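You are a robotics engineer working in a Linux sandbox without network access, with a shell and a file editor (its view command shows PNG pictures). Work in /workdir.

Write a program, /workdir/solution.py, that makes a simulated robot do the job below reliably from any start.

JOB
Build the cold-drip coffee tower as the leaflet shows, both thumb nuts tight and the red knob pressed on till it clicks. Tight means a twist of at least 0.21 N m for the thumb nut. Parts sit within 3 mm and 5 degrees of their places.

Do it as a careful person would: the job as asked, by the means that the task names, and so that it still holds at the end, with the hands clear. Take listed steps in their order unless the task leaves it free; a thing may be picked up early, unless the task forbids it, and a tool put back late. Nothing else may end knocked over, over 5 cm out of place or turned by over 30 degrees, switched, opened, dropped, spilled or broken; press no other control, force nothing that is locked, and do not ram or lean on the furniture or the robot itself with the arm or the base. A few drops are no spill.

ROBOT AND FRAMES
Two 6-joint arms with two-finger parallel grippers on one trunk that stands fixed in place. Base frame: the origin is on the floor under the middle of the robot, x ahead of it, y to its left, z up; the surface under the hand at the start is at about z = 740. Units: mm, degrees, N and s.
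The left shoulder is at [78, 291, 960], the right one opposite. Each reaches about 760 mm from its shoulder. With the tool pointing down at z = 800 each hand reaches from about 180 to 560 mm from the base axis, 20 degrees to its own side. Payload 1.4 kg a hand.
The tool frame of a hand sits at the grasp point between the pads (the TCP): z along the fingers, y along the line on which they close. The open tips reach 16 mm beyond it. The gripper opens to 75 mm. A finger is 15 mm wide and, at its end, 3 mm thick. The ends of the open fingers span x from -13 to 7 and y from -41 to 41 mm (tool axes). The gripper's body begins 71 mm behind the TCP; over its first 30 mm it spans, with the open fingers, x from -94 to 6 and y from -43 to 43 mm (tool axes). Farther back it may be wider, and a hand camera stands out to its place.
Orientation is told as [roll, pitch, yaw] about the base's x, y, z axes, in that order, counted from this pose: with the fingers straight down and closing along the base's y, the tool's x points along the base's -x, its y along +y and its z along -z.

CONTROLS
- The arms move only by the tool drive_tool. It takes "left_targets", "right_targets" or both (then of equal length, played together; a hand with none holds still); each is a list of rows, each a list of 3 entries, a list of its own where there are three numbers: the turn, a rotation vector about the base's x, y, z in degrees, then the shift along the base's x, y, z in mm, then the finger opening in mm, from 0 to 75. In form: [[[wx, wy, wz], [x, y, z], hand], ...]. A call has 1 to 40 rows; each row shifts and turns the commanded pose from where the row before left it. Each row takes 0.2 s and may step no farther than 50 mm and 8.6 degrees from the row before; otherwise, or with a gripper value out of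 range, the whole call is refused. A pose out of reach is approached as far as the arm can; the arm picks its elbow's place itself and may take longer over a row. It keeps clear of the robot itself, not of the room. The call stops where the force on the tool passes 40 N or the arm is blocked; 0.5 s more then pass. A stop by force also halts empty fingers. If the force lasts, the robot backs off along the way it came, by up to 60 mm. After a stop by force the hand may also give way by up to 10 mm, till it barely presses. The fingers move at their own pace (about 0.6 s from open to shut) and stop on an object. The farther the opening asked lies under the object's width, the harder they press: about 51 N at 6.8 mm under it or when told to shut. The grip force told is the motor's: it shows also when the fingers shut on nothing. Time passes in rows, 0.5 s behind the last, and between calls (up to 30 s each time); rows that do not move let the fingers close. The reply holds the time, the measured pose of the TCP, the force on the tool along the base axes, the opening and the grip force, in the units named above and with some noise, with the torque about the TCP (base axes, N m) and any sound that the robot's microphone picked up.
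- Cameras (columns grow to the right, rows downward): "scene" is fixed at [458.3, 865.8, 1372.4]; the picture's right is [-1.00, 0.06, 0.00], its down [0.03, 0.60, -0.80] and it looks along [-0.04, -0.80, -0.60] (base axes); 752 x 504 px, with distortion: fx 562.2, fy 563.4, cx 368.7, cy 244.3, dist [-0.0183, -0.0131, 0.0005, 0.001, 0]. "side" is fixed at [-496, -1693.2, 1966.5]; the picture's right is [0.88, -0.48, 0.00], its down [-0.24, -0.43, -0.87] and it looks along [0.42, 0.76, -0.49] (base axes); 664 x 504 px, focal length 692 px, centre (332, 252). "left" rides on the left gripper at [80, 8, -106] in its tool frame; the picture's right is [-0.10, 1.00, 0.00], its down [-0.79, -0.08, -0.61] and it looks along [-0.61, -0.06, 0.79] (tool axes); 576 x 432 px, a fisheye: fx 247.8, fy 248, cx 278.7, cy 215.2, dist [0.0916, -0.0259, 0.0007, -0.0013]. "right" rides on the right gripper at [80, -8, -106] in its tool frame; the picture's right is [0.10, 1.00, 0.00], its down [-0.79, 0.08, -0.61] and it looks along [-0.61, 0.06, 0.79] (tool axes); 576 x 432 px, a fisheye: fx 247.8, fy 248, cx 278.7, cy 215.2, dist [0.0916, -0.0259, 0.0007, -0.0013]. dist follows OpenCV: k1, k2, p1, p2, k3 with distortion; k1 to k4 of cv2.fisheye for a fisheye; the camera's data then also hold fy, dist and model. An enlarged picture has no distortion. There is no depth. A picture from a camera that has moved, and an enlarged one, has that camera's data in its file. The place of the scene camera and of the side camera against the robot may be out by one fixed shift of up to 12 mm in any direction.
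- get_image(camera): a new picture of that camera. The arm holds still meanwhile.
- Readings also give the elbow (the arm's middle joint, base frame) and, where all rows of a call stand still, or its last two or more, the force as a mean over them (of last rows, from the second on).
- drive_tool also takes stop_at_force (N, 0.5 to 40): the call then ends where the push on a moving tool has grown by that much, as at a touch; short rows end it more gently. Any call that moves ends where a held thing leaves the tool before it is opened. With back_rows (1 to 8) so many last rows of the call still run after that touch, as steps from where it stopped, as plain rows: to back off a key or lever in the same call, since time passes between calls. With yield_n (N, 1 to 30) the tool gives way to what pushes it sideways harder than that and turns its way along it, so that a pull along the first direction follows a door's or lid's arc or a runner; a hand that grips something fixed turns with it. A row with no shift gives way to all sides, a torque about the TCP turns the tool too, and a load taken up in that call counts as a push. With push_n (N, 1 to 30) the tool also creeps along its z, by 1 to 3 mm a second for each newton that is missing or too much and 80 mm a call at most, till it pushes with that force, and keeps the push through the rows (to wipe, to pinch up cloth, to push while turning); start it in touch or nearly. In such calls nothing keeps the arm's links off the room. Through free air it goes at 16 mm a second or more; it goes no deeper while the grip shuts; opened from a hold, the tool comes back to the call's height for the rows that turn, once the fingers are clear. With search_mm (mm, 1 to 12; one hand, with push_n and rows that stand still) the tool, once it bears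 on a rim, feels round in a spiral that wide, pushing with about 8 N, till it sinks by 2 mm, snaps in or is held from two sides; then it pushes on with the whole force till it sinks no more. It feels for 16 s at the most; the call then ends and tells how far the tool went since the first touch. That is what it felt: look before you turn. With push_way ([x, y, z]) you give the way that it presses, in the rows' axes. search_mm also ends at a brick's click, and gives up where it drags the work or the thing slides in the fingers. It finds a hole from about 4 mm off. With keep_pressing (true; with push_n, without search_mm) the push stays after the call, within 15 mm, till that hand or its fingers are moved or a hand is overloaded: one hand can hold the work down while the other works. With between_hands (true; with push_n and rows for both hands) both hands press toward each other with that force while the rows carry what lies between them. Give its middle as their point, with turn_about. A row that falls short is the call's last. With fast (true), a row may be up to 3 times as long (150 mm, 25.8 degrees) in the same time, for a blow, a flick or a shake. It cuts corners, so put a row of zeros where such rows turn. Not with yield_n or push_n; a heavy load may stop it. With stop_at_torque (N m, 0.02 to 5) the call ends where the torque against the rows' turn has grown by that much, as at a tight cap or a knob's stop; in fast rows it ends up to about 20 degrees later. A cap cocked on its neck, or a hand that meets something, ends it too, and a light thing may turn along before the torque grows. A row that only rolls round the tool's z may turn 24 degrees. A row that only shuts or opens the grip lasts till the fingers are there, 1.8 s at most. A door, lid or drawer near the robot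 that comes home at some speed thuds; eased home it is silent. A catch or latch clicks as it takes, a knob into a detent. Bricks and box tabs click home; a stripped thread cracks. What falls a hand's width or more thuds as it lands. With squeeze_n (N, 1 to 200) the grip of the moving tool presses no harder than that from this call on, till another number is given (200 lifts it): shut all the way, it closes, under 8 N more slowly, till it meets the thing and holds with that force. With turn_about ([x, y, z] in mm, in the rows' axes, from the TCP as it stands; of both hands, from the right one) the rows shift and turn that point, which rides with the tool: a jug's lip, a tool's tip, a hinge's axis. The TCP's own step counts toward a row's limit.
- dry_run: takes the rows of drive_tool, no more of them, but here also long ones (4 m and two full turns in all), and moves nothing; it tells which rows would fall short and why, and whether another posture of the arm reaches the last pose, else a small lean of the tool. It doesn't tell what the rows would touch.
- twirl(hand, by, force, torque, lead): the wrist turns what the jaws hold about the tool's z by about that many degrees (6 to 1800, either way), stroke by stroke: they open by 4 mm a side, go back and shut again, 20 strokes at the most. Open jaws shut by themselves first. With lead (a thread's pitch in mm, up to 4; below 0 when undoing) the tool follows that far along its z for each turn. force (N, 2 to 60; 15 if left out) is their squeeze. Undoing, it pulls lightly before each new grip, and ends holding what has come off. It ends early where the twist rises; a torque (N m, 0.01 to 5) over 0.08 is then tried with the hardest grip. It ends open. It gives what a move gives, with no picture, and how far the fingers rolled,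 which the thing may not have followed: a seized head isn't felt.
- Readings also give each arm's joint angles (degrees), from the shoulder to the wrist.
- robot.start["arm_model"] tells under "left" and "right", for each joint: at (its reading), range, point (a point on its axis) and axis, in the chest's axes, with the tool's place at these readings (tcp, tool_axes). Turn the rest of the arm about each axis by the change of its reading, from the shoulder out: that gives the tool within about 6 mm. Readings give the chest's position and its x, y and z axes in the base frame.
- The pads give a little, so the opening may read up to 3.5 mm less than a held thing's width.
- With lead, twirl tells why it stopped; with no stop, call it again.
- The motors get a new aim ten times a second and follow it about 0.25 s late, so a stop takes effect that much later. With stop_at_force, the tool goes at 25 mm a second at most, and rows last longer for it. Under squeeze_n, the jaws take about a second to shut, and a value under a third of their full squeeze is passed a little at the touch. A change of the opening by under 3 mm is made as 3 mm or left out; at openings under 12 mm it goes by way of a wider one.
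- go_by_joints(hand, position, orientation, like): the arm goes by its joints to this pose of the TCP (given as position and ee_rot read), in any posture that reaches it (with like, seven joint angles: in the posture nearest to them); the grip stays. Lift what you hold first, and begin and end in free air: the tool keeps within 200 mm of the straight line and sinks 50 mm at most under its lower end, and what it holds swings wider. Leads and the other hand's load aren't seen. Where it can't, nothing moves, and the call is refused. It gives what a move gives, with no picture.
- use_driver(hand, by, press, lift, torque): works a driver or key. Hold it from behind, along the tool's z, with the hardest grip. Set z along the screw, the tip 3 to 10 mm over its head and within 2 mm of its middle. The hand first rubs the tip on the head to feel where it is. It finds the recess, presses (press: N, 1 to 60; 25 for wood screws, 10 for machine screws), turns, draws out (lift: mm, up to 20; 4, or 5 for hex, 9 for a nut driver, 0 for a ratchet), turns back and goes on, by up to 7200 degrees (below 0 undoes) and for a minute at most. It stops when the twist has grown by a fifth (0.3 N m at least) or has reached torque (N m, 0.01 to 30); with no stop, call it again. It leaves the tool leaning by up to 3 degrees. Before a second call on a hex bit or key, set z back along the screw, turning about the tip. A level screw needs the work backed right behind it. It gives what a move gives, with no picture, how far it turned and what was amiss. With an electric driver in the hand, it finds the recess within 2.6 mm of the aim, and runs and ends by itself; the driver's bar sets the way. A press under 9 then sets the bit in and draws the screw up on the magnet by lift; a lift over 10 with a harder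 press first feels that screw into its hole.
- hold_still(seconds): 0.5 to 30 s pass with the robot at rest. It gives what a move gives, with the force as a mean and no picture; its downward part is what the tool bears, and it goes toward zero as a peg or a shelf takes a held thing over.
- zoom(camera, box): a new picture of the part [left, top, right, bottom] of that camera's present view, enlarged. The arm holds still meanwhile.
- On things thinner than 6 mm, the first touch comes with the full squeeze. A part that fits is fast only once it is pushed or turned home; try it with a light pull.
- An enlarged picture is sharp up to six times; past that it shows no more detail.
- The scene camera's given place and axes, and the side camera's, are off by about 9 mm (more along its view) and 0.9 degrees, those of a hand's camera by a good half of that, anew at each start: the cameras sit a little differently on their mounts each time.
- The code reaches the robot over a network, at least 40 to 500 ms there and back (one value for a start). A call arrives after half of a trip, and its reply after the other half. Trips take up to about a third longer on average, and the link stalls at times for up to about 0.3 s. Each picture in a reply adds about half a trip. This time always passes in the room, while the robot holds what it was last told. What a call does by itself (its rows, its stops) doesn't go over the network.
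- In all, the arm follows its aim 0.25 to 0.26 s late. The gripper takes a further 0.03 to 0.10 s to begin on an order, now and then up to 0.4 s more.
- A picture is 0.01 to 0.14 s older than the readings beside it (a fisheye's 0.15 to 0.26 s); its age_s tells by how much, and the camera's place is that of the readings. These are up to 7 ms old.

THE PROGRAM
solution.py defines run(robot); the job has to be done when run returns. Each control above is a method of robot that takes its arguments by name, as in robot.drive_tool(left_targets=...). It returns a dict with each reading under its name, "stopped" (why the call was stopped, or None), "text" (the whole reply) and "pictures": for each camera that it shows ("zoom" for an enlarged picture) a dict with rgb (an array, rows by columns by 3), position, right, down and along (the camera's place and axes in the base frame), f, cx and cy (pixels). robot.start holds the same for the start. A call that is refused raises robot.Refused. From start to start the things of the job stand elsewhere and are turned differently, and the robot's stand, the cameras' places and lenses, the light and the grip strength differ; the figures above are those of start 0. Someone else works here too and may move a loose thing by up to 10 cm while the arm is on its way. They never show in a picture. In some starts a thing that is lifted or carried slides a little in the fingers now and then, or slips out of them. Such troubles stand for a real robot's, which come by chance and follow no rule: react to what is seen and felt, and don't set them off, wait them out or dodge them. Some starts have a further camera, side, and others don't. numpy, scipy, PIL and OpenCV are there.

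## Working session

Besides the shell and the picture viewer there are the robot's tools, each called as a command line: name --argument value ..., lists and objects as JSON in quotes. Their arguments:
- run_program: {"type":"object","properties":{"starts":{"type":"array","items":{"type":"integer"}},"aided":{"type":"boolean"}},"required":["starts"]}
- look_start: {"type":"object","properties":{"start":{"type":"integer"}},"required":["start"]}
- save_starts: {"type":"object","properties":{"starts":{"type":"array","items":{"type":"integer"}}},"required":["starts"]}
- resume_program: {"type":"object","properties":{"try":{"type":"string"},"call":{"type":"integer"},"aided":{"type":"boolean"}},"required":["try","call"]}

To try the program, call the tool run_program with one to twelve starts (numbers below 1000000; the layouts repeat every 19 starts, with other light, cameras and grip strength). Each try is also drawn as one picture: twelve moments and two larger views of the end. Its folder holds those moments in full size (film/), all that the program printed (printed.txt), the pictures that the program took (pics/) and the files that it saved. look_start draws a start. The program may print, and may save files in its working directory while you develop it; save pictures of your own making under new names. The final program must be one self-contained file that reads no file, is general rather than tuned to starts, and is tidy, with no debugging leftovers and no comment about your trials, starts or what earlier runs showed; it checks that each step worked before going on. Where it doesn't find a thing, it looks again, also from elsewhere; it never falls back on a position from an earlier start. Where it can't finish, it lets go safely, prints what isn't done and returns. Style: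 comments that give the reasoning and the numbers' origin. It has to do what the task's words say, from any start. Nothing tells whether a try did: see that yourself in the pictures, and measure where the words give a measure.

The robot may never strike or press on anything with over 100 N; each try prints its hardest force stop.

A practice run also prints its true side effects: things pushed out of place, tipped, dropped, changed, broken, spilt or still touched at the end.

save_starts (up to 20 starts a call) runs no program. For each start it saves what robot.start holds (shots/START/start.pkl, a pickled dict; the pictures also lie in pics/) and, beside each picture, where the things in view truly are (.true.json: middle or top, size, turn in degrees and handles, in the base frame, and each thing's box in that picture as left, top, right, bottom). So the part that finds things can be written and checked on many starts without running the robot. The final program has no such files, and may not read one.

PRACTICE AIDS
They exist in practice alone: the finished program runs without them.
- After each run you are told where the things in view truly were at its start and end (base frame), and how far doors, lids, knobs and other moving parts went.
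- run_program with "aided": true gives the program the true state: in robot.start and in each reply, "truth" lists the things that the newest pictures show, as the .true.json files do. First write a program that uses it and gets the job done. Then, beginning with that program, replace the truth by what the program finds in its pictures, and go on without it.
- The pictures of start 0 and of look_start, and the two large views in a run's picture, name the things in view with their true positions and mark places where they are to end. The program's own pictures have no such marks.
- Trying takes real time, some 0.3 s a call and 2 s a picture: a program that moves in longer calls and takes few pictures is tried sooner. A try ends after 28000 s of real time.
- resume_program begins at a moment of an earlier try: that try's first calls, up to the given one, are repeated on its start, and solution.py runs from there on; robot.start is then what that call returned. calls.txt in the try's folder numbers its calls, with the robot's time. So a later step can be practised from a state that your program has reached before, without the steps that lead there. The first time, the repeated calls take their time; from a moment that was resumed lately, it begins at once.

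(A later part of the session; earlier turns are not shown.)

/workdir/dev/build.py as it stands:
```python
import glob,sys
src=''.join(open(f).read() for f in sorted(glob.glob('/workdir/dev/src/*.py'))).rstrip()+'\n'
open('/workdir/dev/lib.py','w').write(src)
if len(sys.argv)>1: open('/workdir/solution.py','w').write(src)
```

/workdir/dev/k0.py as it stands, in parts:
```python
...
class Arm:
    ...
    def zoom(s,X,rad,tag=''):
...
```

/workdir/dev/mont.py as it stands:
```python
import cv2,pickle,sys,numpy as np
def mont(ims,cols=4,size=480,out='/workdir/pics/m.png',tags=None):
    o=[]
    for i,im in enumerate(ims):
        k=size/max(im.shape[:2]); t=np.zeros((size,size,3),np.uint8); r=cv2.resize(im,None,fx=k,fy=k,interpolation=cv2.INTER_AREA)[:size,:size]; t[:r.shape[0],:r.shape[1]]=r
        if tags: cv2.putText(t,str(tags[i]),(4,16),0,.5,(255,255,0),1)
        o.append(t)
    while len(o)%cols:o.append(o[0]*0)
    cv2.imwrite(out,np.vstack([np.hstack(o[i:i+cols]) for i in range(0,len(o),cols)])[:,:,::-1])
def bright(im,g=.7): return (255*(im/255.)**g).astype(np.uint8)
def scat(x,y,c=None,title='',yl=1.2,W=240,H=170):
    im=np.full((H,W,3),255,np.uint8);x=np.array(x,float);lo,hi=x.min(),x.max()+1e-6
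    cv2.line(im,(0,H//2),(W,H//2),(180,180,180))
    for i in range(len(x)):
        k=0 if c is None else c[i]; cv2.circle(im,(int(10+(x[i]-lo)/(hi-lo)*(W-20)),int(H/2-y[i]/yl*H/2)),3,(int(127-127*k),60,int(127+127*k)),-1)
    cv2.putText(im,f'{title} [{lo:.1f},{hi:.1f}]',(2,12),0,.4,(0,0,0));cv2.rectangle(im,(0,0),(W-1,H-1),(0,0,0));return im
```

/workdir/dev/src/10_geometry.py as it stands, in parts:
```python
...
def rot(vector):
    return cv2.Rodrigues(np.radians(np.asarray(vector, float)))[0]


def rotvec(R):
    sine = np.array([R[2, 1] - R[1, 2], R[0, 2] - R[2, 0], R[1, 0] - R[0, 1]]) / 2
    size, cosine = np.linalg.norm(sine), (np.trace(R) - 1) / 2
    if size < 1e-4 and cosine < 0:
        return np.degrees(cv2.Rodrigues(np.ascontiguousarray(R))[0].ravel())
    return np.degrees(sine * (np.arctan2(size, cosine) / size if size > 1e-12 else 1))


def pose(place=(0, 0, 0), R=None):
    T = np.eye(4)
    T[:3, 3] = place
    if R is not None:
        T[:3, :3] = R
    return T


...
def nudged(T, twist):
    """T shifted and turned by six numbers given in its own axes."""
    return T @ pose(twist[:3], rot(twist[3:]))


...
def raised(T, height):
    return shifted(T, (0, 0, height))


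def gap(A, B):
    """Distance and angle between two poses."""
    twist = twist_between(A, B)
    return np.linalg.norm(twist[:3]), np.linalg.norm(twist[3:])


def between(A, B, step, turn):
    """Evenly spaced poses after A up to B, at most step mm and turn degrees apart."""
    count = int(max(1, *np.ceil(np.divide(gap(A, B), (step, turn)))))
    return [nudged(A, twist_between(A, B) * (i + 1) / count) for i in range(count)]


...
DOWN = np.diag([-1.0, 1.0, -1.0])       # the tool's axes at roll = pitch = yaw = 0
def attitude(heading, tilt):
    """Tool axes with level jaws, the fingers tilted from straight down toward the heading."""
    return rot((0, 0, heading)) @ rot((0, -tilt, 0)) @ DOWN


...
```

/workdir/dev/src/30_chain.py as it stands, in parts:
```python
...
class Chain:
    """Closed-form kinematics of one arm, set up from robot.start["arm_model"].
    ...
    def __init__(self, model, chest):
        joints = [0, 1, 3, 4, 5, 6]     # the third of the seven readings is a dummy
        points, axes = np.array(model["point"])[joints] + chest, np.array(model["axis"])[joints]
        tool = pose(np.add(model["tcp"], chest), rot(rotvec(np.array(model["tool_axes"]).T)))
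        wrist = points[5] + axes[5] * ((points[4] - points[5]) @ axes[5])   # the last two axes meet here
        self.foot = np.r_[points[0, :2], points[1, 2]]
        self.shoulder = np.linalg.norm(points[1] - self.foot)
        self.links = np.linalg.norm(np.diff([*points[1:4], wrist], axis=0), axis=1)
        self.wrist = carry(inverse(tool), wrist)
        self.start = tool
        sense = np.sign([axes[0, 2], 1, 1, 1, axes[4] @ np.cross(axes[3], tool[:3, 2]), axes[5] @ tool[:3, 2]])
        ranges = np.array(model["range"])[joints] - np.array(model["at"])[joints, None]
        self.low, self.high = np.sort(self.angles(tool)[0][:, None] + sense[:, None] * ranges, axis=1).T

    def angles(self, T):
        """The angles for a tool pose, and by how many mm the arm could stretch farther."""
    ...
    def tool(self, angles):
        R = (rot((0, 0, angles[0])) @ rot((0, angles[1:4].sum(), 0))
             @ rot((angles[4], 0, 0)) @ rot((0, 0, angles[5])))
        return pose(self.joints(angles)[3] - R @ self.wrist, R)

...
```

View /workdir/start0/pics/000_scene.png

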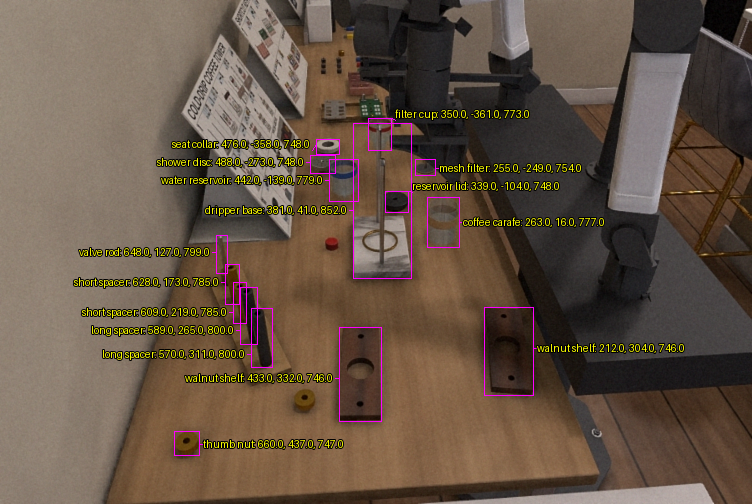

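View /workdir/start0/pics/000_right.png

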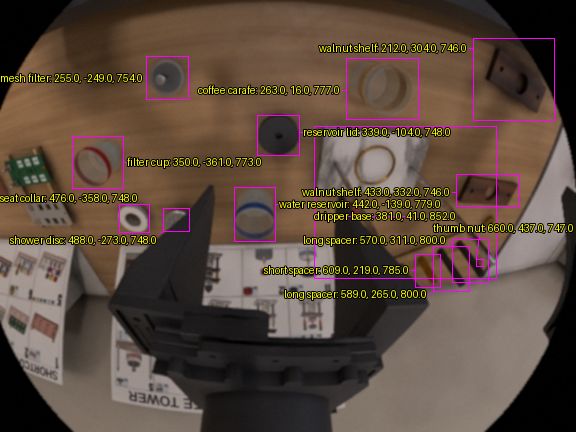

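```bash
cd /workdir/dev && python3 -c "
from mont import *
L=pickle.load(open('../runs/005_start0/log.pkl','rb'))
print(len(L),[l['tag'] for l in L])
L=[l for l in L if l['pic']['rgb'].shape[0]==576 or 1]
mont([bright(l['pic']['rgb'][::-1,::-1].copy()) for l in L[:30]],cols=6,size=330,tags=[l['tag'] for l in L])
"; python3 -c "
import pickle,pprint
s=pickle.load(open('/workdir/shots/0/start.pkl','rb'));pprint.pprint(s['arm_model'],width=200)"; ls /workdir/runs/*/pics | head -50; ls /workdir/pics
```

```text
22 ['mesh filter', 'mesh filter', 'filter cup', 'filter cup', 'seat collar', 'seat collar', 'shower disc', 'shower disc', 'water reservoir', 'water reservoir', 'lid', 'knob', 'shelf', 'nut', 'long', 'short', 'valve', 'base', 'ring', 'rodtop', 'carafe', '']
{'left': {'at': [25.85, 6.83, 0.0, 94.81, 77.91, 89.6, 25.45],
          'axis': [[0.0, 0.0, -1.0], [0.436, 0.8999, 0.0], [0.0, 0.0, 0.0], [0.436, 0.8999, 0.0], [0.436, 0.8999, 0.0], [0.8999, -0.436, 0.0079], [-0.0041, 0.0097, 0.9999]],
          'point': [[60.0, 300.0, -40.9], [78.0, 291.3, 0.0], [78.0, 291.3, 0.0], [106.2, 277.6, 262.1], [333.1, 167.7, 271.5], [369.1, 150.2, 197.8], [333.7, 167.1, 162.2]],
          'range': [[-148.0, 173.0], [-88.0, 118.0], [0.0, 0.0], [2.0, 175.0], [-88.0, 88.0], [2.0, 178.0], [-118.0, 118.0]],
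          'slides': [False, False, False, False, False, False, False],
          'tcp': [290.3, 166.1, 31.0],
          'tool_axes': [[-1.0, 0.007, -0.0041], [0.007, 0.9999, -0.0097], [0.0041, -0.0097, -0.9999]]},
 'right': {'at': [31.26, 16.17, 0.0, 88.7, 74.68, 89.59, 30.79],
           'axis': [[0.0, 0.0, 1.0], [-0.5189, 0.8548, 0.0], [0.0, 0.0, 0.0], [-0.5189, 0.8548, 0.0], [-0.5189, 0.8548, 0.0], [-0.8548, -0.5189, -0.0078], [0.0029, 0.0102, -0.9999]],
           'point': [[60.0, -300.0, -40.9], [77.1, -289.6, 0.0], [77.1, -289.6, 0.0], [139.9, -251.5, 253.6], [355.5, -120.6, 248.7], [389.8, -99.8, 175.0], [356.1, -119.9, 139.4]],
           'range': [[-148.0, 173.0], [-88.0, 118.0], [0.0, 0.0], [2.0, 175.0], [-88.0, 88.0], [2.0, 178.0], [-118.0, 118.0]],
           'slides': [False, False, False, False, False, False, False],
           'tcp': [312.5, -119.0, 8.2],
           'tool_axes': [[-1.0, -0.0081, -0.003], [-0.0082, 0.9999, 0.0101], [0.0029, 0.0102, -0.9999]]}}
/workdir/runs/002_start0/pics:
000_left.json
000_left.png
000_right.json
000_right.png
000_scene.json
000_scene.png
000_side.json
000_side.png
001_zoom.json
001_zoom.png
002_zoom.json
002_zoom.png
004_right.json
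004_right.png

/workdir/runs/003_start0/pics:
000_left.json
000_left.png
000_right.json
000_right.png
000_scene.json
000_scene.png
000_side.json
000_side.png
003_right.json
003_right.png
004_zoom.json
004_zoom.png
005_zoom.json
005_zoom.png
006_zoom.json
006_zoom.png
007_zoom.json
007_zoom.png
008_zoom.json
008_zoom.png
009_zoom.json
009_zoom.png
010_zoom.json
010_zoom.png
011_zoom.json
011_zoom.png
012_zoom.json
012_zoom.png
014_zoom.json
014_zoom.png
015_zoom.json
015_zoom.png
016_zoom.json
m.png
m2.png
```

View /workdir/pics/m.png

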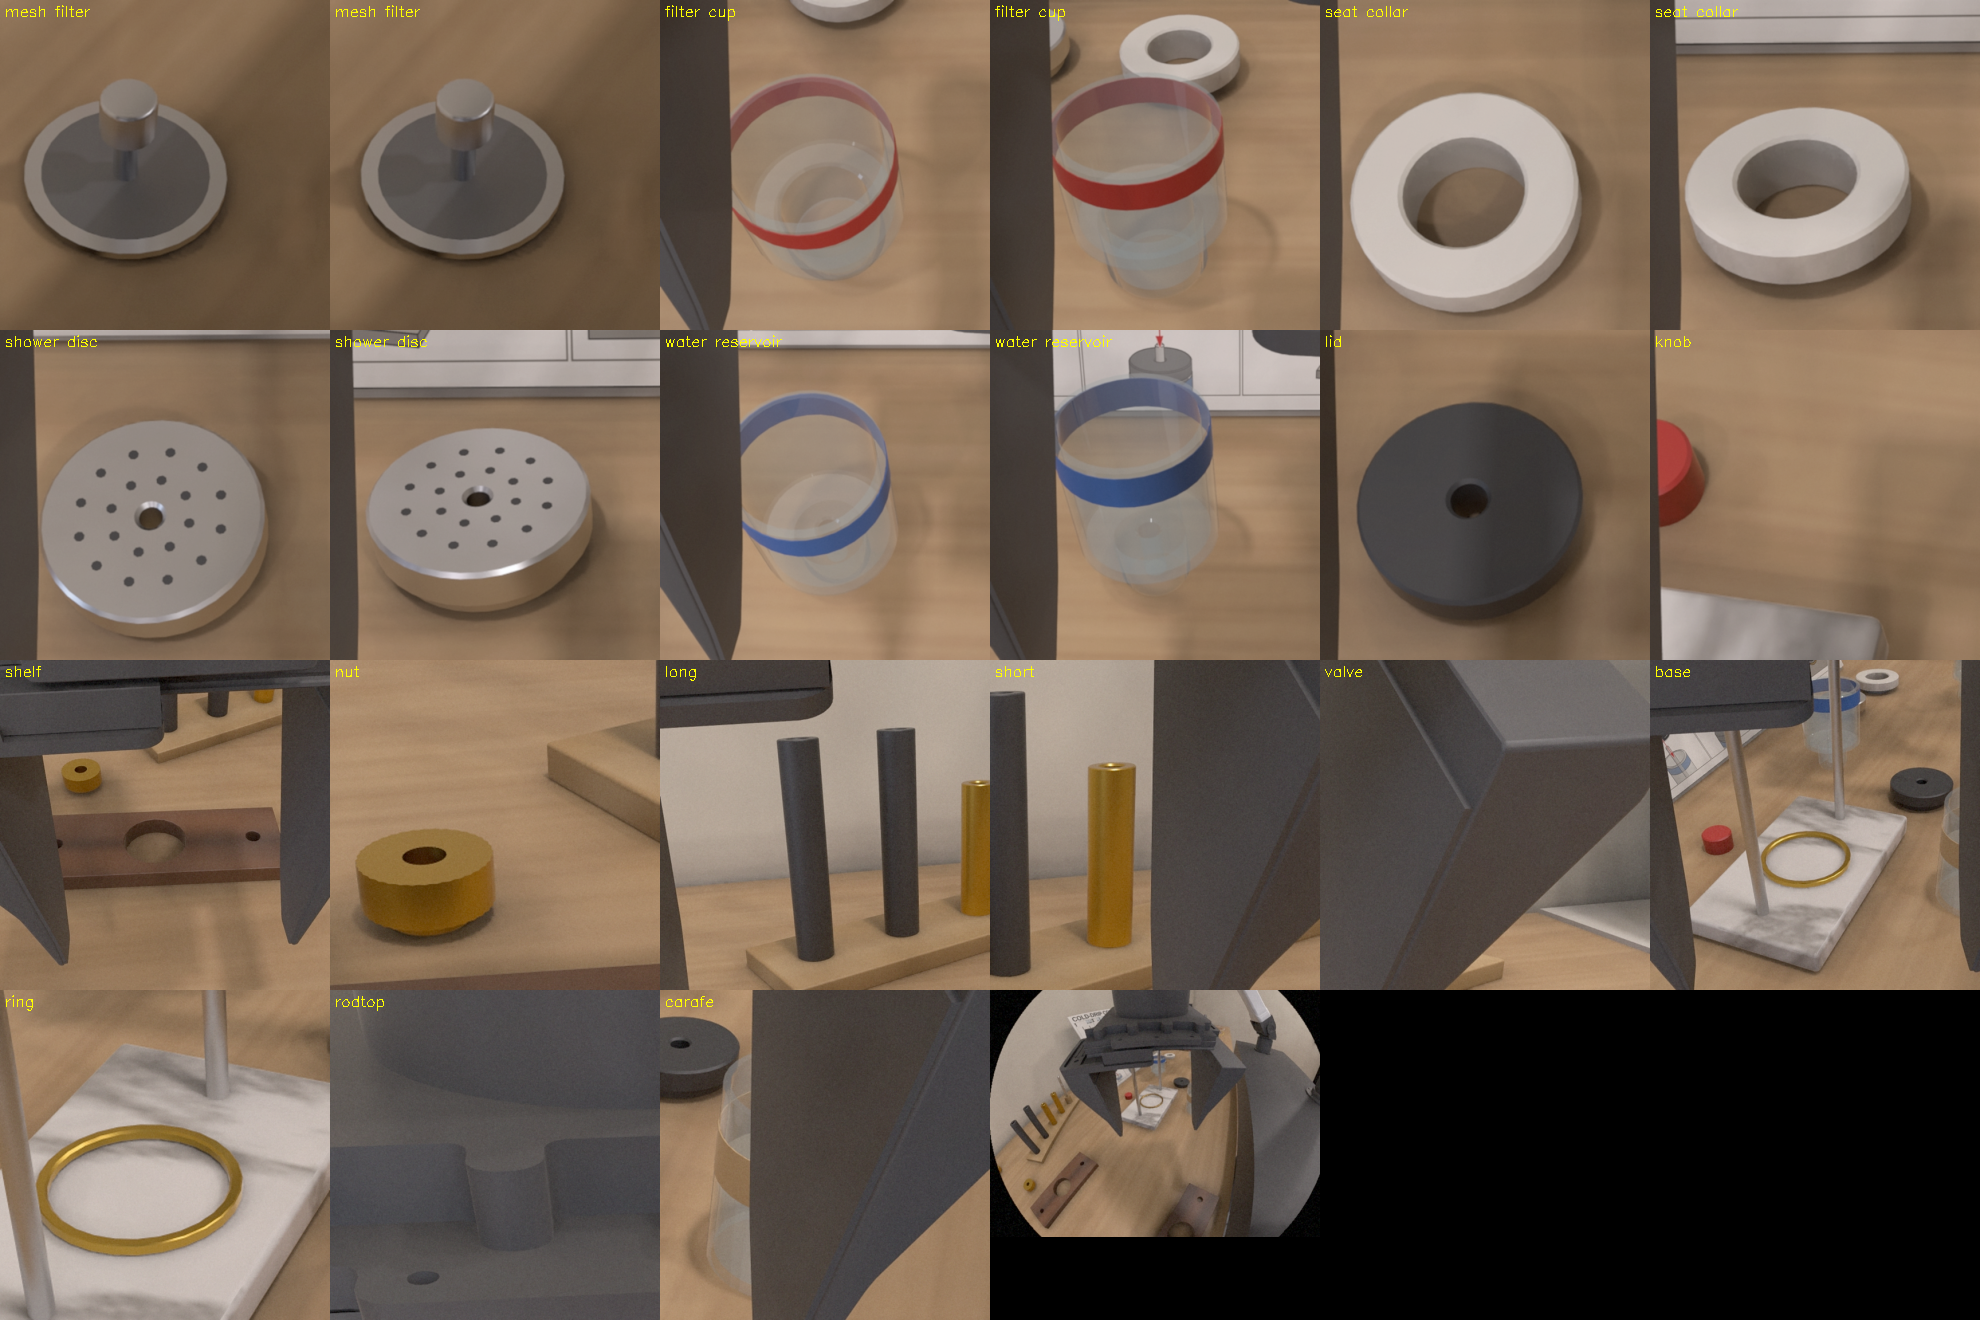

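```bash
cd /workdir/dev && ls ../runs/003_start0/pics/*.png ../runs/004_start0/pics/*.png | head -60 | xargs -n1 basename | tr '\n' ' '; python3 -c "
from mont import *
import glob
fs=sorted(glob.glob('../runs/003_start0/pics/*zoom.png'))[:12]
mont([bright(cv2.imread(f)[::-1,::-1,::-1].copy()) for f in fs],cols=4,size=480,tags=[f[-12:] for f in fs])
"
```

```text
000_left.png 000_right.png 000_scene.png 000_side.png 003_right.png 004_zoom.png 005_zoom.png 006_zoom.png 007_zoom.png 008_zoom.png 009_zoom.png 010_zoom.png 011_zoom.png 012_zoom.png 014_zoom.png 015_zoom.png 016_zoom.png 000_left.png 000_right.png 000_scene.png 000_side.png 047_right.png 048_zoom.png 
```

View /workdir/pics/m.png

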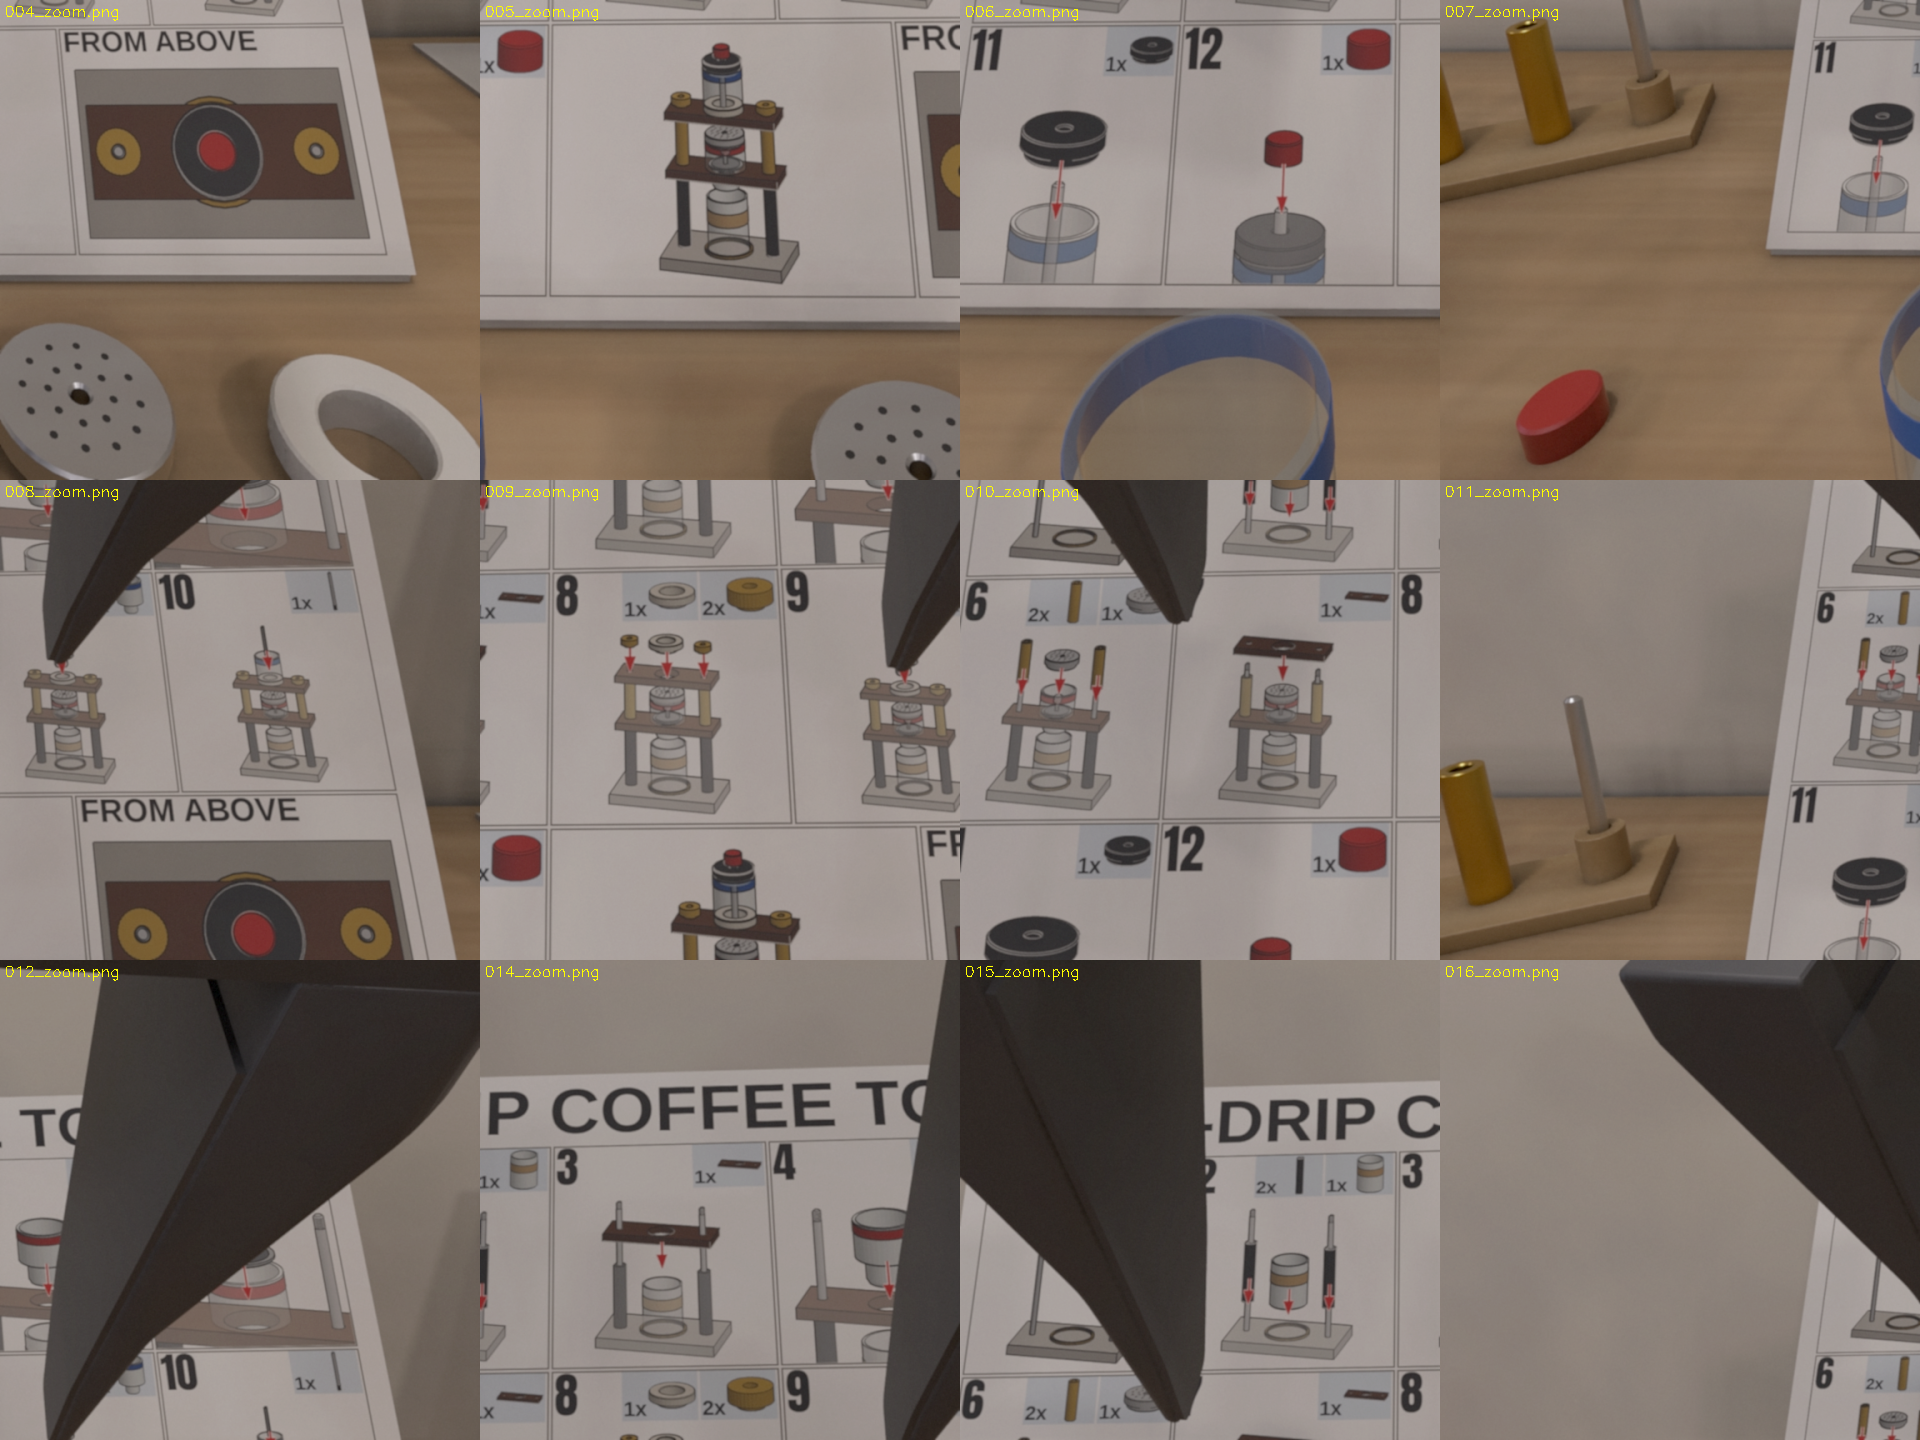

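```bash
cd /workdir && python3 - <<'E'
import re
p='dev/src/10_geometry.py';s=open(p).read()
s=s.replace('''def pose(place=(0, 0, 0), R=None):''','''def frame(*axes):
    """The rotation nearest to three rounded axes."""
    left, _, right = np.linalg.svd(np.array(axes, float).T)
    return left @ right


def pose(place=(0, 0, 0), R=None):''')
open(p,'w').write(s)
p='dev/src/30_chain.py';s=open(p).read()
s=s.replace('rot(rotvec(np.array(model["tool_axes"]).T))','frame(*model["tool_axes"])')
open(p,'w').write(s)
E
python3 dev/build.py; cd dev; python3 -c "
from lib import *; import pickle
s=pickle.load(open('../shots/0/start.pkl','rb'))
for side in ('left','right'):
    c=Chain(s['arm_model'][side],s['chest position']);print(c.wrist,c.links,c.angles(c.start),c.low,c.high,s[side+'_joint angles'],gap(c.tool(c.angles(c.start)[0]),c.start))
for i in range(19):
    s=pickle.load(open(f'../shots/{i}/start.pkl','rb'));p=s['pictures']['scene'];print(i,np.round(p['position']),np.round(p['along'],2),round(p['f']),s['left_position'],s['right_position'],s['chest position'])
print(s['pictures']['left'].keys(),s['pictures']['left']['right'],s['pictures']['left']['position'])
"
cat > /workdir/solution.py <<'E'
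import sys; sys.path.insert(0,'/workdir/dev')
from lib import *
import pickle
def rpy(e): return rot((0,0,e[2]))@rot((0,e[1],0))@rot((e[0],0,0))@DOWN
def run(robot):
    side='left';c=Chain(robot.start['arm_model'][side],robot.start['chest position'])
    S=dict(cmd=c.start.copy(),r=robot.start);log=[]
    def read(r): return pose(r[side+'_position'],rpy(r[side+'_ee_rot']))
    def go(T,tag,extra=0,step=30):
        rows=[];A=S['cmd']
        for B in between(A,T,step,7)+[T]*extra:
            rows.append([list(rotvec(B[:3,:3]@A[:3,:3].T)),list(B[:3,3]-A[:3,3]),40]);A=B
        r=robot.drive_tool(left_targets=rows);S['cmd']=T
        log.append(dict(tag=tag,t=r['t'],cmd=T,read=read(r),f=r[side+'_contact_force'],tq=r[side+'_torque'],q=r[side+'_joint angles']));return read(r)
    go(raised(S['cmd'],20),'up')
    H=pose((330,260,1000),attitude(-20,45));go(H,'home')
    for i in range(6): go(H,'wait')
    q0=c.angles(H)[0]
    for j in range(6):
        d=[.2,.2,.2,.5,.5,.5][j]
        for k in [1,2,3,4,6,6,5,4,3,2,1,0,-2,-4,-4,-2,0]:
            q=q0.copy();q[j]+=k*d;go(c.tool(q),f'j{j}')
    rng=np.random.default_rng(0)
    for i in range(12):
        T=nudged(H,rng.normal(size=6)*[15,15,15,4,4,4]);go(T,'rand')
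        go(T,'rand+',2);go(T,'rand++',8)
    pickle.dump(log,open('log.pkl','wb'))
E
```

```text
[-4.39327451e+01  3.32931513e-02 -1.66311776e+02] [263.96844508 252.28947659  74.01800786] (array([-25.85360771,   6.80747702,  81.05906152,  91.68108268,
         0.39930812, -25.45411126]), np.float64(123.79178923631264)) [-173.00360771  -88.02252298  -11.75093848  -74.22891732  -88.00069188
 -118.00411126] [147.99639229 117.97747702 161.24906152 101.77108268  87.99930812
 117.99588874] [25.9, 6.8, 0.0, 94.8, 77.9, 89.6, 25.5] (np.float64(0.0), np.float64(1.3883964170942073e-14))
[-4.39838540e+01  7.28915969e-02 -1.66367130e+02] [264.02350274 252.27401769  74.01229344] (array([31.26757094, 16.15949836, 74.95160244, 88.44420456, -0.41118593,
       30.80218731]), np.float64(106.4960928777682)) [-147.99242906  -88.01050164  -11.74839756  -74.23579544  -88.00118593
 -117.98781269] [173.00757094 117.98949836 161.25160244 101.76420456  87.99881407
 118.01218731] [31.3, 16.2, 0.0, 88.7, 74.7, 89.6, 30.8] (np.float64(1.1457157353758233e-13), np.float64(6.080462687844952e-15))
0 [ 458.  866. 1372.] [-0.04 -0.8  -0.6 ] 562 [290.2, 166.2, 991.1] [312.5, -119.0, 968.2] [-0.1, 0.1, 959.9]
1 [ 583.  601. 1566.] [-0.17 -0.66 -0.73] 530 [280.9, 427.3, 1018.8] [343.2, -196.5, 972.8] [-0.1, 0.0, 960.1]
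2 [ 384. -700. 1552.] [-0.05  0.65 -0.76] 451 [260.7, 464.4, 970.7] [311.3, -120.5, 973.4] [-0.1, -0.1, 960.0]
3 [ 623.  493. 1704.] [-0.19 -0.46 -0.87] 495 [256.2, 461.9, 1016.2] [312.8, -117.4, 972.9] [-0.1, 0.1, 959.9]
4 [ -83.  650. 1966.] [ 0.33 -0.49 -0.81] 672 [274.2, 442.4, 993.3] [302.3, -143.0, 972.9] [0.0, 0.2, 960.0]
5 [ 216. -737. 1358.] [ 0.25  0.8  -0.54] 586 [307.0, 251.1, 1027.0] [271.5, -27.6, 973.2] [0.1, -0.1, 960.0]
6 [ 517.  566. 1653.] [-0.15 -0.52 -0.84] 433 [279.8, 432.3, 972.2] [348.3, -190.4, 972.9] [-0.1, 0.0, 959.9]
7 [ 667. -692. 1430.] [-0.2   0.72 -0.66] 488 [346.1, 193.4, 972.5] [315.3, -114.3, 972.8] [0.0, -0.1, 960.0]
8 [ 613.  540. 1657.] [-0.22 -0.56 -0.8 ] 594 [270.4, 441.6, 970.9] [300.3, -150.0, 999.0] [-0.0, 0.0, 960.0]
9 [ 569.  481. 1673.] [-0.16 -0.54 -0.82] 535 [286.1, 417.2, 964.4] [340.1, -200.3, 968.2] [0.0, -0.1, 960.1]
10 [ 543.  734. 1554.] [-0.16 -0.61 -0.78] 475 [200.2, 517.4, 972.3] [300.0, -389.6, 968.5] [0.0, 0.1, 960.0]
11 [ 660. -606. 1546.] [-0.26  0.56 -0.79] 487 [250.8, 469.0, 970.8] [306.5, -133.0, 973.0] [0.0, 0.0, 959.9]
12 [ 624.  776. 1406.] [-0.21 -0.77 -0.6 ] 642 [252.8, 466.0, 971.7] [308.0, -129.5, 973.0] [-0.1, -0.0, 960.0]
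13 [ 623. 1123. 1619.] [-0.13 -0.81 -0.57] 680 [235.8, 492.2, 971.2] [279.4, -428.4, 971.1] [-0.3, -0.0, 959.9]
14 [ 568. -587. 1621.] [-0.22  0.53 -0.82] 509 [348.2, 247.7, 972.6] [271.6, -31.7, 973.0] [-0.1, -0.1, 959.8]
15 [ 484. -589. 1576.] [-0.1   0.6  -0.79] 448 [310.6, 245.4, 967.2] [272.2, -22.4, 968.4] [0.2, -0.0, 959.9]
16 [ 647. -737. 1342.] [-0.35  0.74 -0.58] 519 [301.5, 142.9, 999.4] [308.4, -128.4, 968.3] [0.0, 0.0, 959.9]
17 [-252.  546. 1938.] [ 0.46 -0.48 -0.75] 680 [274.4, 436.4, 966.4] [241.9, -482.7, 992.2] [0.1, -0.2, 960.0]
18 [ 340. -806. 1502.] [-0.06  0.7  -0.71] 474 [294.9, 156.7, 1013.3] [260.5, -86.3, 1016.5] [-0.1, -0.0, 959.9]
dict_keys(['position', 'right', 'down', 'along', 'f', 'cx', 'cy', 'fy', 'dist', 'model', 'age_s', 'rgb']) [ 0.1037  0.9946 -0.0098] [ 215.7  166.2 1119.8]
```

run_program --starts '[0,1]'

```text
start 0: the program ran to its end; ended at 149 s after 146 calls; force stops 0; side effects: none; picture: runs/009_start0/film.png
truly, at the start (base frame, mm): dripper base middle [381.0, 41.0, 852.0], turned -92.0 degrees; long spacer middle [570.0, 311.0, 800.0], turned -67.0 degrees; short spacer middle [609.0, 219.0, 785.0], turned -67.0 degrees; walnut shelf middle [433.0, 332.0, 746.0], turned -93.0 degrees; long spacer middle [589.0, 265.0, 800.0], turned -67.0 degrees; short spacer middle [628.0, 173.0, 785.0], turned -67.0 degrees; walnut shelf middle [212.0, 304.0, 746.0], turned 80.0 degrees; coffee carafe middle [263.0, 16.0, 777.0], turned 3.0 degrees; filter cup middle [350.0, -361.0, 773.0], turned -100.0 degrees; mesh filter middle [255.0, -249.0, 754.0], turned -115.0 degrees; shower disc middle [488.0, -273.0, 748.0], turned -101.0 degrees; seat collar middle [476.0, -358.0, 748.0], turned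 -3.0 degrees; water reservoir middle [442.0, -139.0, 779.0], turned -32.0 degrees; valve rod middle [648.0, 127.0, 799.0], turned -67.0 degrees; reservoir lid middle [339.0, -104.0, 748.0], turned 123.0 degrees; thumb nut middle [660.0, 437.0, 747.0], turned 158.0 degrees
truly, at the end (base frame, mm): dripper base middle [381.0, 41.0, 852.0], turned -92.0 degrees; long spacer middle [570.0, 311.0, 800.0], turned -67.0 degrees; short spacer middle [609.0, 219.0, 785.0], turned -67.0 degrees; walnut shelf middle [433.0, 332.0, 746.0], turned -93.0 degrees; long spacer middle [589.0, 265.0, 800.0], turned -67.0 degrees; short spacer middle [628.0, 173.0, 785.0], turned -67.0 degrees; walnut shelf middle [212.0, 304.0, 746.0], turned 80.0 degrees; coffee carafe middle [263.0, 16.0, 777.0], turned 3.0 degrees; filter cup middle [350.0, -361.0, 773.0], turned -100.0 degrees; mesh filter middle [255.0, -249.0, 754.0], turned -115.0 degrees; shower disc middle [488.0, -273.0, 748.0], turned -101.0 degrees; seat collar middle [476.0, -358.0, 748.0], turned -3.0 degrees; water reservoir middle [442.0, -139.0, 779.0], turned -32.0 degrees; valve rod middle [648.0, 127.0, 799.0], turned -67.0 degrees; reservoir lid middle [339.0, -104.0, 748.0], turned 123.0 degrees; thumb nut middle [660.0, 437.0, 747.0], turned 158.0 degrees

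start 1: the program ran to its end; ended at 144 s after 146 calls; force stops 0; side effects: none; picture: runs/009_start1/film.png
truly, at the start (base frame, mm): dripper base middle [388.0, -67.0, 852.0], turned 94.0 degrees; long spacer middle [688.0, 201.0, 800.0], turned -106.0 degrees; short spacer middle [660.0, 105.0, 785.0], turned -106.0 degrees; walnut shelf middle [485.0, 146.0, 746.0], turned -89.0 degrees; long spacer middle [674.0, 153.0, 800.0], turned -106.0 degrees; short spacer middle [646.0, 57.0, 785.0], turned -106.0 degrees; walnut shelf middle [359.0, 214.0, 746.0], turned -94.0 degrees; coffee carafe middle [522.0, -110.0, 777.0], turned 167.0 degrees; filter cup middle [535.0, -292.0, 773.0], turned -86.0 degrees; mesh filter middle [490.0, -208.0, 754.0], turned 55.0 degrees; shower disc middle [271.0, -357.0, 748.0], turned 27.0 degrees; seat collar middle [391.0, -324.0, 748.0], turned 128.0 degrees; water reservoir middle [501.0, -464.0, 779.0], turned 177.0 degrees; valve rod middle [632.0, 9.0, 799.0], turned -106.0 degrees; reservoir lid middle [390.0, -225.0, 748.0], turned 79.0 degrees; thumb nut middle [288.0, -19.0, 747.0], turned -8.0 degrees
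truly, at the end (base frame, mm): dripper base middle [388.0, -67.0, 852.0], turned 94.0 degrees; long spacer middle [688.0, 201.0, 800.0], turned -106.0 degrees; short spacer middle [660.0, 105.0, 785.0], turned -106.0 degrees; walnut shelf middle [485.0, 146.0, 746.0], turned -89.0 degrees; long spacer middle [674.0, 153.0, 800.0], turned -106.0 degrees; short spacer middle [646.0, 57.0, 785.0], turned -106.0 degrees; walnut shelf middle [359.0, 214.0, 746.0], turned -94.0 degrees; coffee carafe middle [522.0, -110.0, 777.0], turned 167.0 degrees; filter cup middle [535.0, -292.0, 773.0], turned -86.0 degrees; mesh filter middle [490.0, -208.0, 754.0], turned 55.0 degrees; shower disc middle [271.0, -357.0, 748.0], turned 27.0 degrees; seat collar middle [391.0, -324.0, 748.0], turned 128.0 degrees; water reservoir middle [501.0, -464.0, 779.0], turned 177.0 degrees; valve rod middle [632.0, 9.0, 799.0], turned -106.0 degrees; reservoir lid middle [390.0, -225.0, 748.0], turned 79.0 degrees; thumb nut middle [288.0, -19.0, 747.0], turned -8.0 degrees
```

```bash
cd /workdir/dev; ls -la --time-style=full-iso ../runs/009_start*/log.pkl; python3 -c "
from lib import *; import pickle
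np.set_printoptions(precision=2,suppress=True,linewidth=200)
for st in (0,1):
  s=pickle.load(open(f'../shots/{st}/start.pkl','rb'));c=Chain(s['arm_model']['left'],s['chest position'])
  L=pickle.load(open(f'../runs/009_start{st}/log.pkl','rb'))
  q0=c.angles(L[1]['cmd'])[0];print(q0)
  for l in L[:8]: print(l['tag'],l['t'],c.angles(l['read'])[0]-c.angles(l['cmd'])[0],l['read'][:3,3]-l['cmd'][:3,3],l['f'])
  for j in range(6):
    M=[l for l in L if l['tag']==f'j{j}']
    print(j,'cmd ',np.array([c.angles(l['cmd'])[0][j]-q0[j] for l in M]))
    print(j,'read',np.array([c.angles(l['read'])[0][j]-q0[j] for l in M]))
  prev=None
  for i,l in enumerate(L):
    if l['tag'].startswith('rand') and i<len(L)-18: print(l['tag'].ljust(7),c.angles(l['read'])[0]-c.angles(l['cmd'])[0],l['read'][:3,3]-l['cmd'][:3,3],c.angles(l['cmd'])[0]-c.angles(L[i-1]['cmd'])[0] if l['tag']=='rand' else '')
"
```

```text
-rw-r--r-- 1 agent agent 65709 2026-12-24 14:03:52.319771195 +0000 ../runs/009_start0/log.pkl
-rw-r--r-- 1 agent agent 65709 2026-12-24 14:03:49.524191356 +0000 ../runs/009_start1/log.pkl
[ -3.17 -30.49 117.14  49.61  11.81  12.07]
up 0.8 [-0.01 -0.32  0.32 -1.06 -0.01 -0.  ] [ 2.7 -1.3 -0.5] [-1.2, 1.5, -0.5]
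home 2.8 [ 0.06  0.43 -0.25  1.97 -1.61 -1.22] [-5.5  4.3 -5.2] [1.1, -0.9, 0.1]
wait 3.6 [ 0.14  0.19  0.06  0.48 -0.48 -0.18] [-1.5  2.  -2.5] [1.8, 0.3, 0.2]
wait 4.5 [ 0.09  0.11  0.17  0.33 -0.52 -0.17] [-1.4  1.9 -2.6] [1.4, 0.3, 0.6]
wait 5.3 [ 0.09  0.09  0.21  0.32 -0.52 -0.17] [-1.5  1.9 -2.7] [0.8, 0.0, -0.4]
wait 6.1 [ 0.09  0.09  0.21  0.32 -0.52 -0.17] [-1.5  1.9 -2.7] [0.3, -0.4, 0.5]
wait 6.9 [ 0.09  0.09  0.23  0.3  -0.52 -0.17] [-1.5  1.9 -2.8] [0.5, -0.4, 0.5]
wait 7.7 [ 0.09  0.09  0.23  0.3  -0.52 -0.17] [-1.5  1.9 -2.8] [0.5, 0.9, 0.0]
0 cmd  [ 0.2  0.4  0.6  0.8  1.2  1.2  1.   0.8  0.6  0.4  0.2 -0.  -0.4 -0.8 -0.8 -0.4 -0. ]
0 read [ 0.05  0.26  0.56  0.61  1.1   1.11  0.78  0.79  0.5   0.17  0.18 -0.16 -0.69 -0.97 -0.97 -0.63 -0.13]
1 cmd  [ 0.2  0.4  0.6  0.8  1.2  1.2  1.   0.8  0.6  0.4  0.2 -0.  -0.4 -0.8 -0.8 -0.4 -0. ]
1 read [ 0.04  0.02  0.43  0.47  0.61  0.61  0.61  0.63  0.57  0.66  0.59  0.25 -0.25 -0.76 -0.77 -0.91 -0.57]
2 cmd  [ 0.2  0.4  0.6  0.8  1.2  1.2  1.   0.8  0.6  0.4  0.2  0.  -0.4 -0.8 -0.8 -0.4  0. ]
2 read [ 0.    0.22  0.51  0.52  1.34  1.21  1.13  0.88  0.39  0.42  0.11  0.13 -0.32 -0.45 -0.45 -0.41  0.47]
3 cmd  [ 0.5  1.   1.5  2.   3.   3.   2.5  2.   1.5  1.   0.5  0.  -1.  -2.  -2.  -1.   0. ]
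3 read [ 0.17  0.3   0.51  0.8   1.77  2.2   2.24  2.21  2.13  2.13  1.55  1.18  0.02 -1.13 -1.22 -1.34 -0.76]
4 cmd  [ 0.5  1.   1.5  2.   3.   3.   2.5  2.   1.5  1.   0.5 -0.  -1.  -2.  -2.  -1.  -0. ]
4 read [ 0.22  0.29  0.96  1.36  2.35  2.56  2.44  2.2   1.91  1.62  1.13  0.72 -0.47 -1.28 -1.35 -1.25 -0.44]
5 cmd  [ 0.5  1.   1.5  2.   3.   3.   2.5  2.   1.5  1.   0.5  0.  -1.  -2.  -2.  -1.   0. ]
5 read [-0.03  0.4   1.11  1.76  2.48  2.65  2.71  2.65  2.21  1.39  0.74  0.55 -0.43 -1.57 -1.52 -1.45 -0.5 ]
rand    [-0.39  0.18 -0.29  1.59 -0.58 -0.78] [-4.65 -0.47 -2.87] [-0.52 -0.74  3.39 -4.78  0.51  0.64]
rand+   [-0.14  0.02  0.09  0.45 -0.5  -0.6 ] [-1.85  0.43 -1.97] 
rand++  [-0.14 -0.    0.13  0.44 -0.5  -0.6 ] [-1.95  0.43 -2.07] 
rand    [ 0.04  0.11  0.13 -1.13  0.6  -0.48] [ 3.25 -1.93  1.67] [ 3.06 -6.8   2.83  2.81 -3.08  0.68]
rand+   [ 0.15 -0.03  0.22 -0.89  0.61 -0.29] [ 2.15 -1.33  0.97] 
rand++  [ 0.15 -0.06  0.28 -0.91  0.61 -0.29] [ 2.05 -1.33  0.77] 
rand    [ 0.66 -0.22  0.18 -1.48  1.07  1.18] [4.47 0.6  3.82] [ -6.19   8.45 -13.87   5.59  -2.53  -5.62]
rand+   [ 0.42 -0.14  0.13 -0.54  0.59  0.52] [1.47 0.6  1.22] 
rand++  [ 0.39 -0.13  0.08 -0.51  0.57  0.5 ] [1.47 0.5  1.42] 
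rand    [ 0.6   0.24 -0.38  1.28 -1.79 -1.09] [-2.66  6.75 -2.5 ] [13.59 -0.61  8.95 -3.91 17.91 13.03]
rand+   [ 0.85  0.22 -0.18  0.59  0.1   0.13] [-0.96  3.65 -1.  ] 
rand++  [ 0.86  0.2  -0.12  0.55  0.1   0.13] [-1.06  3.65 -1.2 ] 
rand    [ 1.17 -0.16  0.08  0.48  2.78  1.76] [-1.97 -1.4  -0.4 ] [-11.05  -7.01   3.16  -0.21 -16.82  -9.08]
rand+   [ 1.13 -0.09  0.04  0.49  0.99  1.01] [-1.37  3.   -0.9 ] 
rand++  [ 1.12 -0.12  0.09  0.47  0.99  1.01] [-1.47  3.   -1.1 ] 
rand    [ 0.2  -0.16  0.26 -1.12 -0.52 -0.51] [3.3  1.93 1.4 ] [ 0.71  9.97 -9.44  3.48  5.66  1.77]
rand+   [ 0.23  0.25 -0.24 -0.55 -0.26 -0.24] [3.2  1.53 1.6 ] 
rand++  [ 0.24  0.28 -0.3  -0.52 -0.26 -0.24] [3.3  1.53 1.8 ] 
[ -3.15 -30.47 117.2   49.53  11.83  12.09]
up 0.8 [ 0.08 -0.31  2.17 -2.49  0.02 -0.02] [ 2.5  1.5 -8.3] [-1.5, -1.3, -0.3]
home 3.0 [-0.29 -0.39  2.04  0.36 -0.32  0.63] [ -8.3   0.5 -12.9] [0.4, 0.2, -0.4]
wait 3.8 [-0.42 -0.41  2.11 -1.45 -0.3   0.11] [-2.3 -0.9 -9.1] [0.9, 0.1, 0.9]
wait 4.6 [-0.45 -0.43  2.14 -1.47 -0.32  0.09] [-2.4 -1.  -9.2] [0.6, 0.5, 0.5]
wait 5.3 [-0.45 -0.43  2.14 -1.47 -0.32  0.09] [-2.4 -1.  -9.2] [0.1, 0.4, 0.8]
wait 6.1 [-0.47 -0.35  2.07 -1.38 -0.36  0.09] [-2.4 -1.  -9.3] [0.3, 0.8, 0.5]
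wait 6.9 [-0.47 -0.35  2.07 -1.38 -0.36  0.09] [-2.4 -1.  -9.3] [-0.1, 0.9, 0.5]
wait 7.7 [-0.47 -0.35  2.07 -1.38 -0.36  0.09] [-2.4 -1.  -9.3] [0.3, 0.0, 0.4]
0 cmd  [ 0.2  0.4  0.6  0.8  1.2  1.2  1.   0.8  0.6  0.4  0.2 -0.  -0.4 -0.8 -0.8 -0.4 -0. ]
0 read [-0.18 -0.01 -0.02  0.35  0.78  0.91  0.76  0.27  0.13  0.3   0.04 -0.35 -0.67 -0.96 -0.95 -0.45 -0.12]
1 cmd  [ 0.2  0.4  0.6  0.8  1.2  1.2  1.   0.8  0.6  0.4  0.2 -0.  -0.4 -0.8 -0.8 -0.4 -0. ]
1 read [-0.38  0.08  0.13  0.19  0.54  0.63  0.57  0.53  0.51  0.27  0.29 -0.39 -0.35 -0.92 -1.01 -0.54 -0.65]
2 cmd  [ 0.2  0.4  0.6  0.8  1.2  1.2  1.   0.8  0.6  0.4  0.2  0.  -0.4 -0.8 -0.8 -0.4  0. ]
2 read [2.63 2.7  3.01 2.97 3.23 3.25 3.27 3.16 2.97 2.77 2.74 2.63 2.06 1.69 1.67 2.13 2.7 ]
3 cmd  [ 0.5  1.   1.5  2.   3.   3.   2.5  2.   1.5  1.   0.5  0.  -1.  -2.  -2.  -1.   0. ]
3 read [-1.8  -1.89 -1.51 -1.08  0.13  0.27  0.24  0.21  0.16 -0.17 -0.66 -1.36 -2.31 -3.37 -3.46 -3.39 -3.21]
4 cmd  [ 0.5  1.   1.5  2.   3.   3.   2.5  2.   1.5  1.   0.5  0.  -1.  -2.  -2.  -1.   0. ]
4 read [-0.16  0.35  0.88  1.21  1.87  1.81  2.13  2.07  2.    1.59  1.14  0.62 -0.34 -1.73 -1.78 -1.79 -0.88]
5 cmd  [ 0.5  1.   1.5  2.   3.   3.   2.5  2.   1.5  1.   0.5  0.  -1.  -2.  -2.  -1.   0. ]
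5 read [ 0.03  0.22  0.82  1.19  2.32  2.51  2.49  2.43  2.    1.62  1.06  0.45 -0.32 -1.37 -1.51 -1.42 -0.76]
rand    [ 0.21 -0.09  2.03 -0.65 -0.5  -0.68] [ -4.65   2.23 -12.07] [-0.52 -0.73  3.38 -4.78  0.51  0.64]
rand+   [ 0.19 -0.26  2.33 -1.71 -0.43 -0.62] [ -2.15   1.83 -10.77] 
rand++  [ 0.13 -0.2   2.27 -1.62 -0.49 -0.64] [ -2.25   1.73 -10.87] 
rand    [ 0.17 -0.08  2.2  -3.15  0.89 -0.57] [ 3.45 -2.23 -6.73] [ 3.07 -6.8   2.83  2.81 -3.08  0.69]
rand+   [ 0.1  -0.16  2.2  -2.86  0.45 -0.49] [ 2.55 -1.23 -7.23] 
rand++  [ 0.1  -0.19  2.26 -2.88  0.45 -0.49] [ 2.45 -1.23 -7.43] 
rand    [-0.72 -0.84  2.7  -3.41  0.03  0.54] [ 2.67 -3.6  -5.98] [ -6.2    8.44 -13.87   5.6   -2.53  -5.63]
rand+   [-0.79 -0.82  2.53 -2.39 -0.35  0.1 ] [-0.23 -2.8  -7.68] 
rand++  [-0.82 -0.81  2.48 -2.35 -0.37  0.08] [-0.23 -2.9  -7.48] 
rand    [ 0.01 -0.23  1.93 -1.38 -1.05 -0.93] [-1.86  2.15 -9.4 ] [13.59 -0.59  8.95 -3.91 17.91 13.03]
rand+   [ 0.22 -0.17  1.92 -1.37 -0.36 -0.54] [-1.86  1.45 -9.2 ] 
rand++  [ 0.22 -0.17  1.95 -1.39 -0.36 -0.54] [-1.86  1.45 -9.3 ] 
rand    [ 0.4  -0.43  2.09 -1.22  2.37  1.32] [-2.87 -3.9  -9.  ] [-11.04  -7.02   3.16  -0.21 -16.82  -9.08]
rand+   [ 0.09 -0.37  2.02 -1.2   0.29  0.38] [-2.27  0.   -9.3 ] 
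rand++  [ 0.09 -0.38  2.04 -1.22  0.29  0.38] [-2.27  0.   -9.4 ] 
rand    [-0.05 -0.05  2.47 -3.47 -1.08 -0.76] [ 4.5   2.03 -8.7 ] [ 0.7   9.97 -9.44  3.48  5.66  1.77]
rand+   [-0.    0.1   2.23 -2.83 -0.51 -0.47] [ 3.    0.93 -9.1 ] 
rand++  [ 0.02  0.05  2.27 -2.91 -0.47 -0.47] [ 3.1   0.93 -8.9 ] 
```

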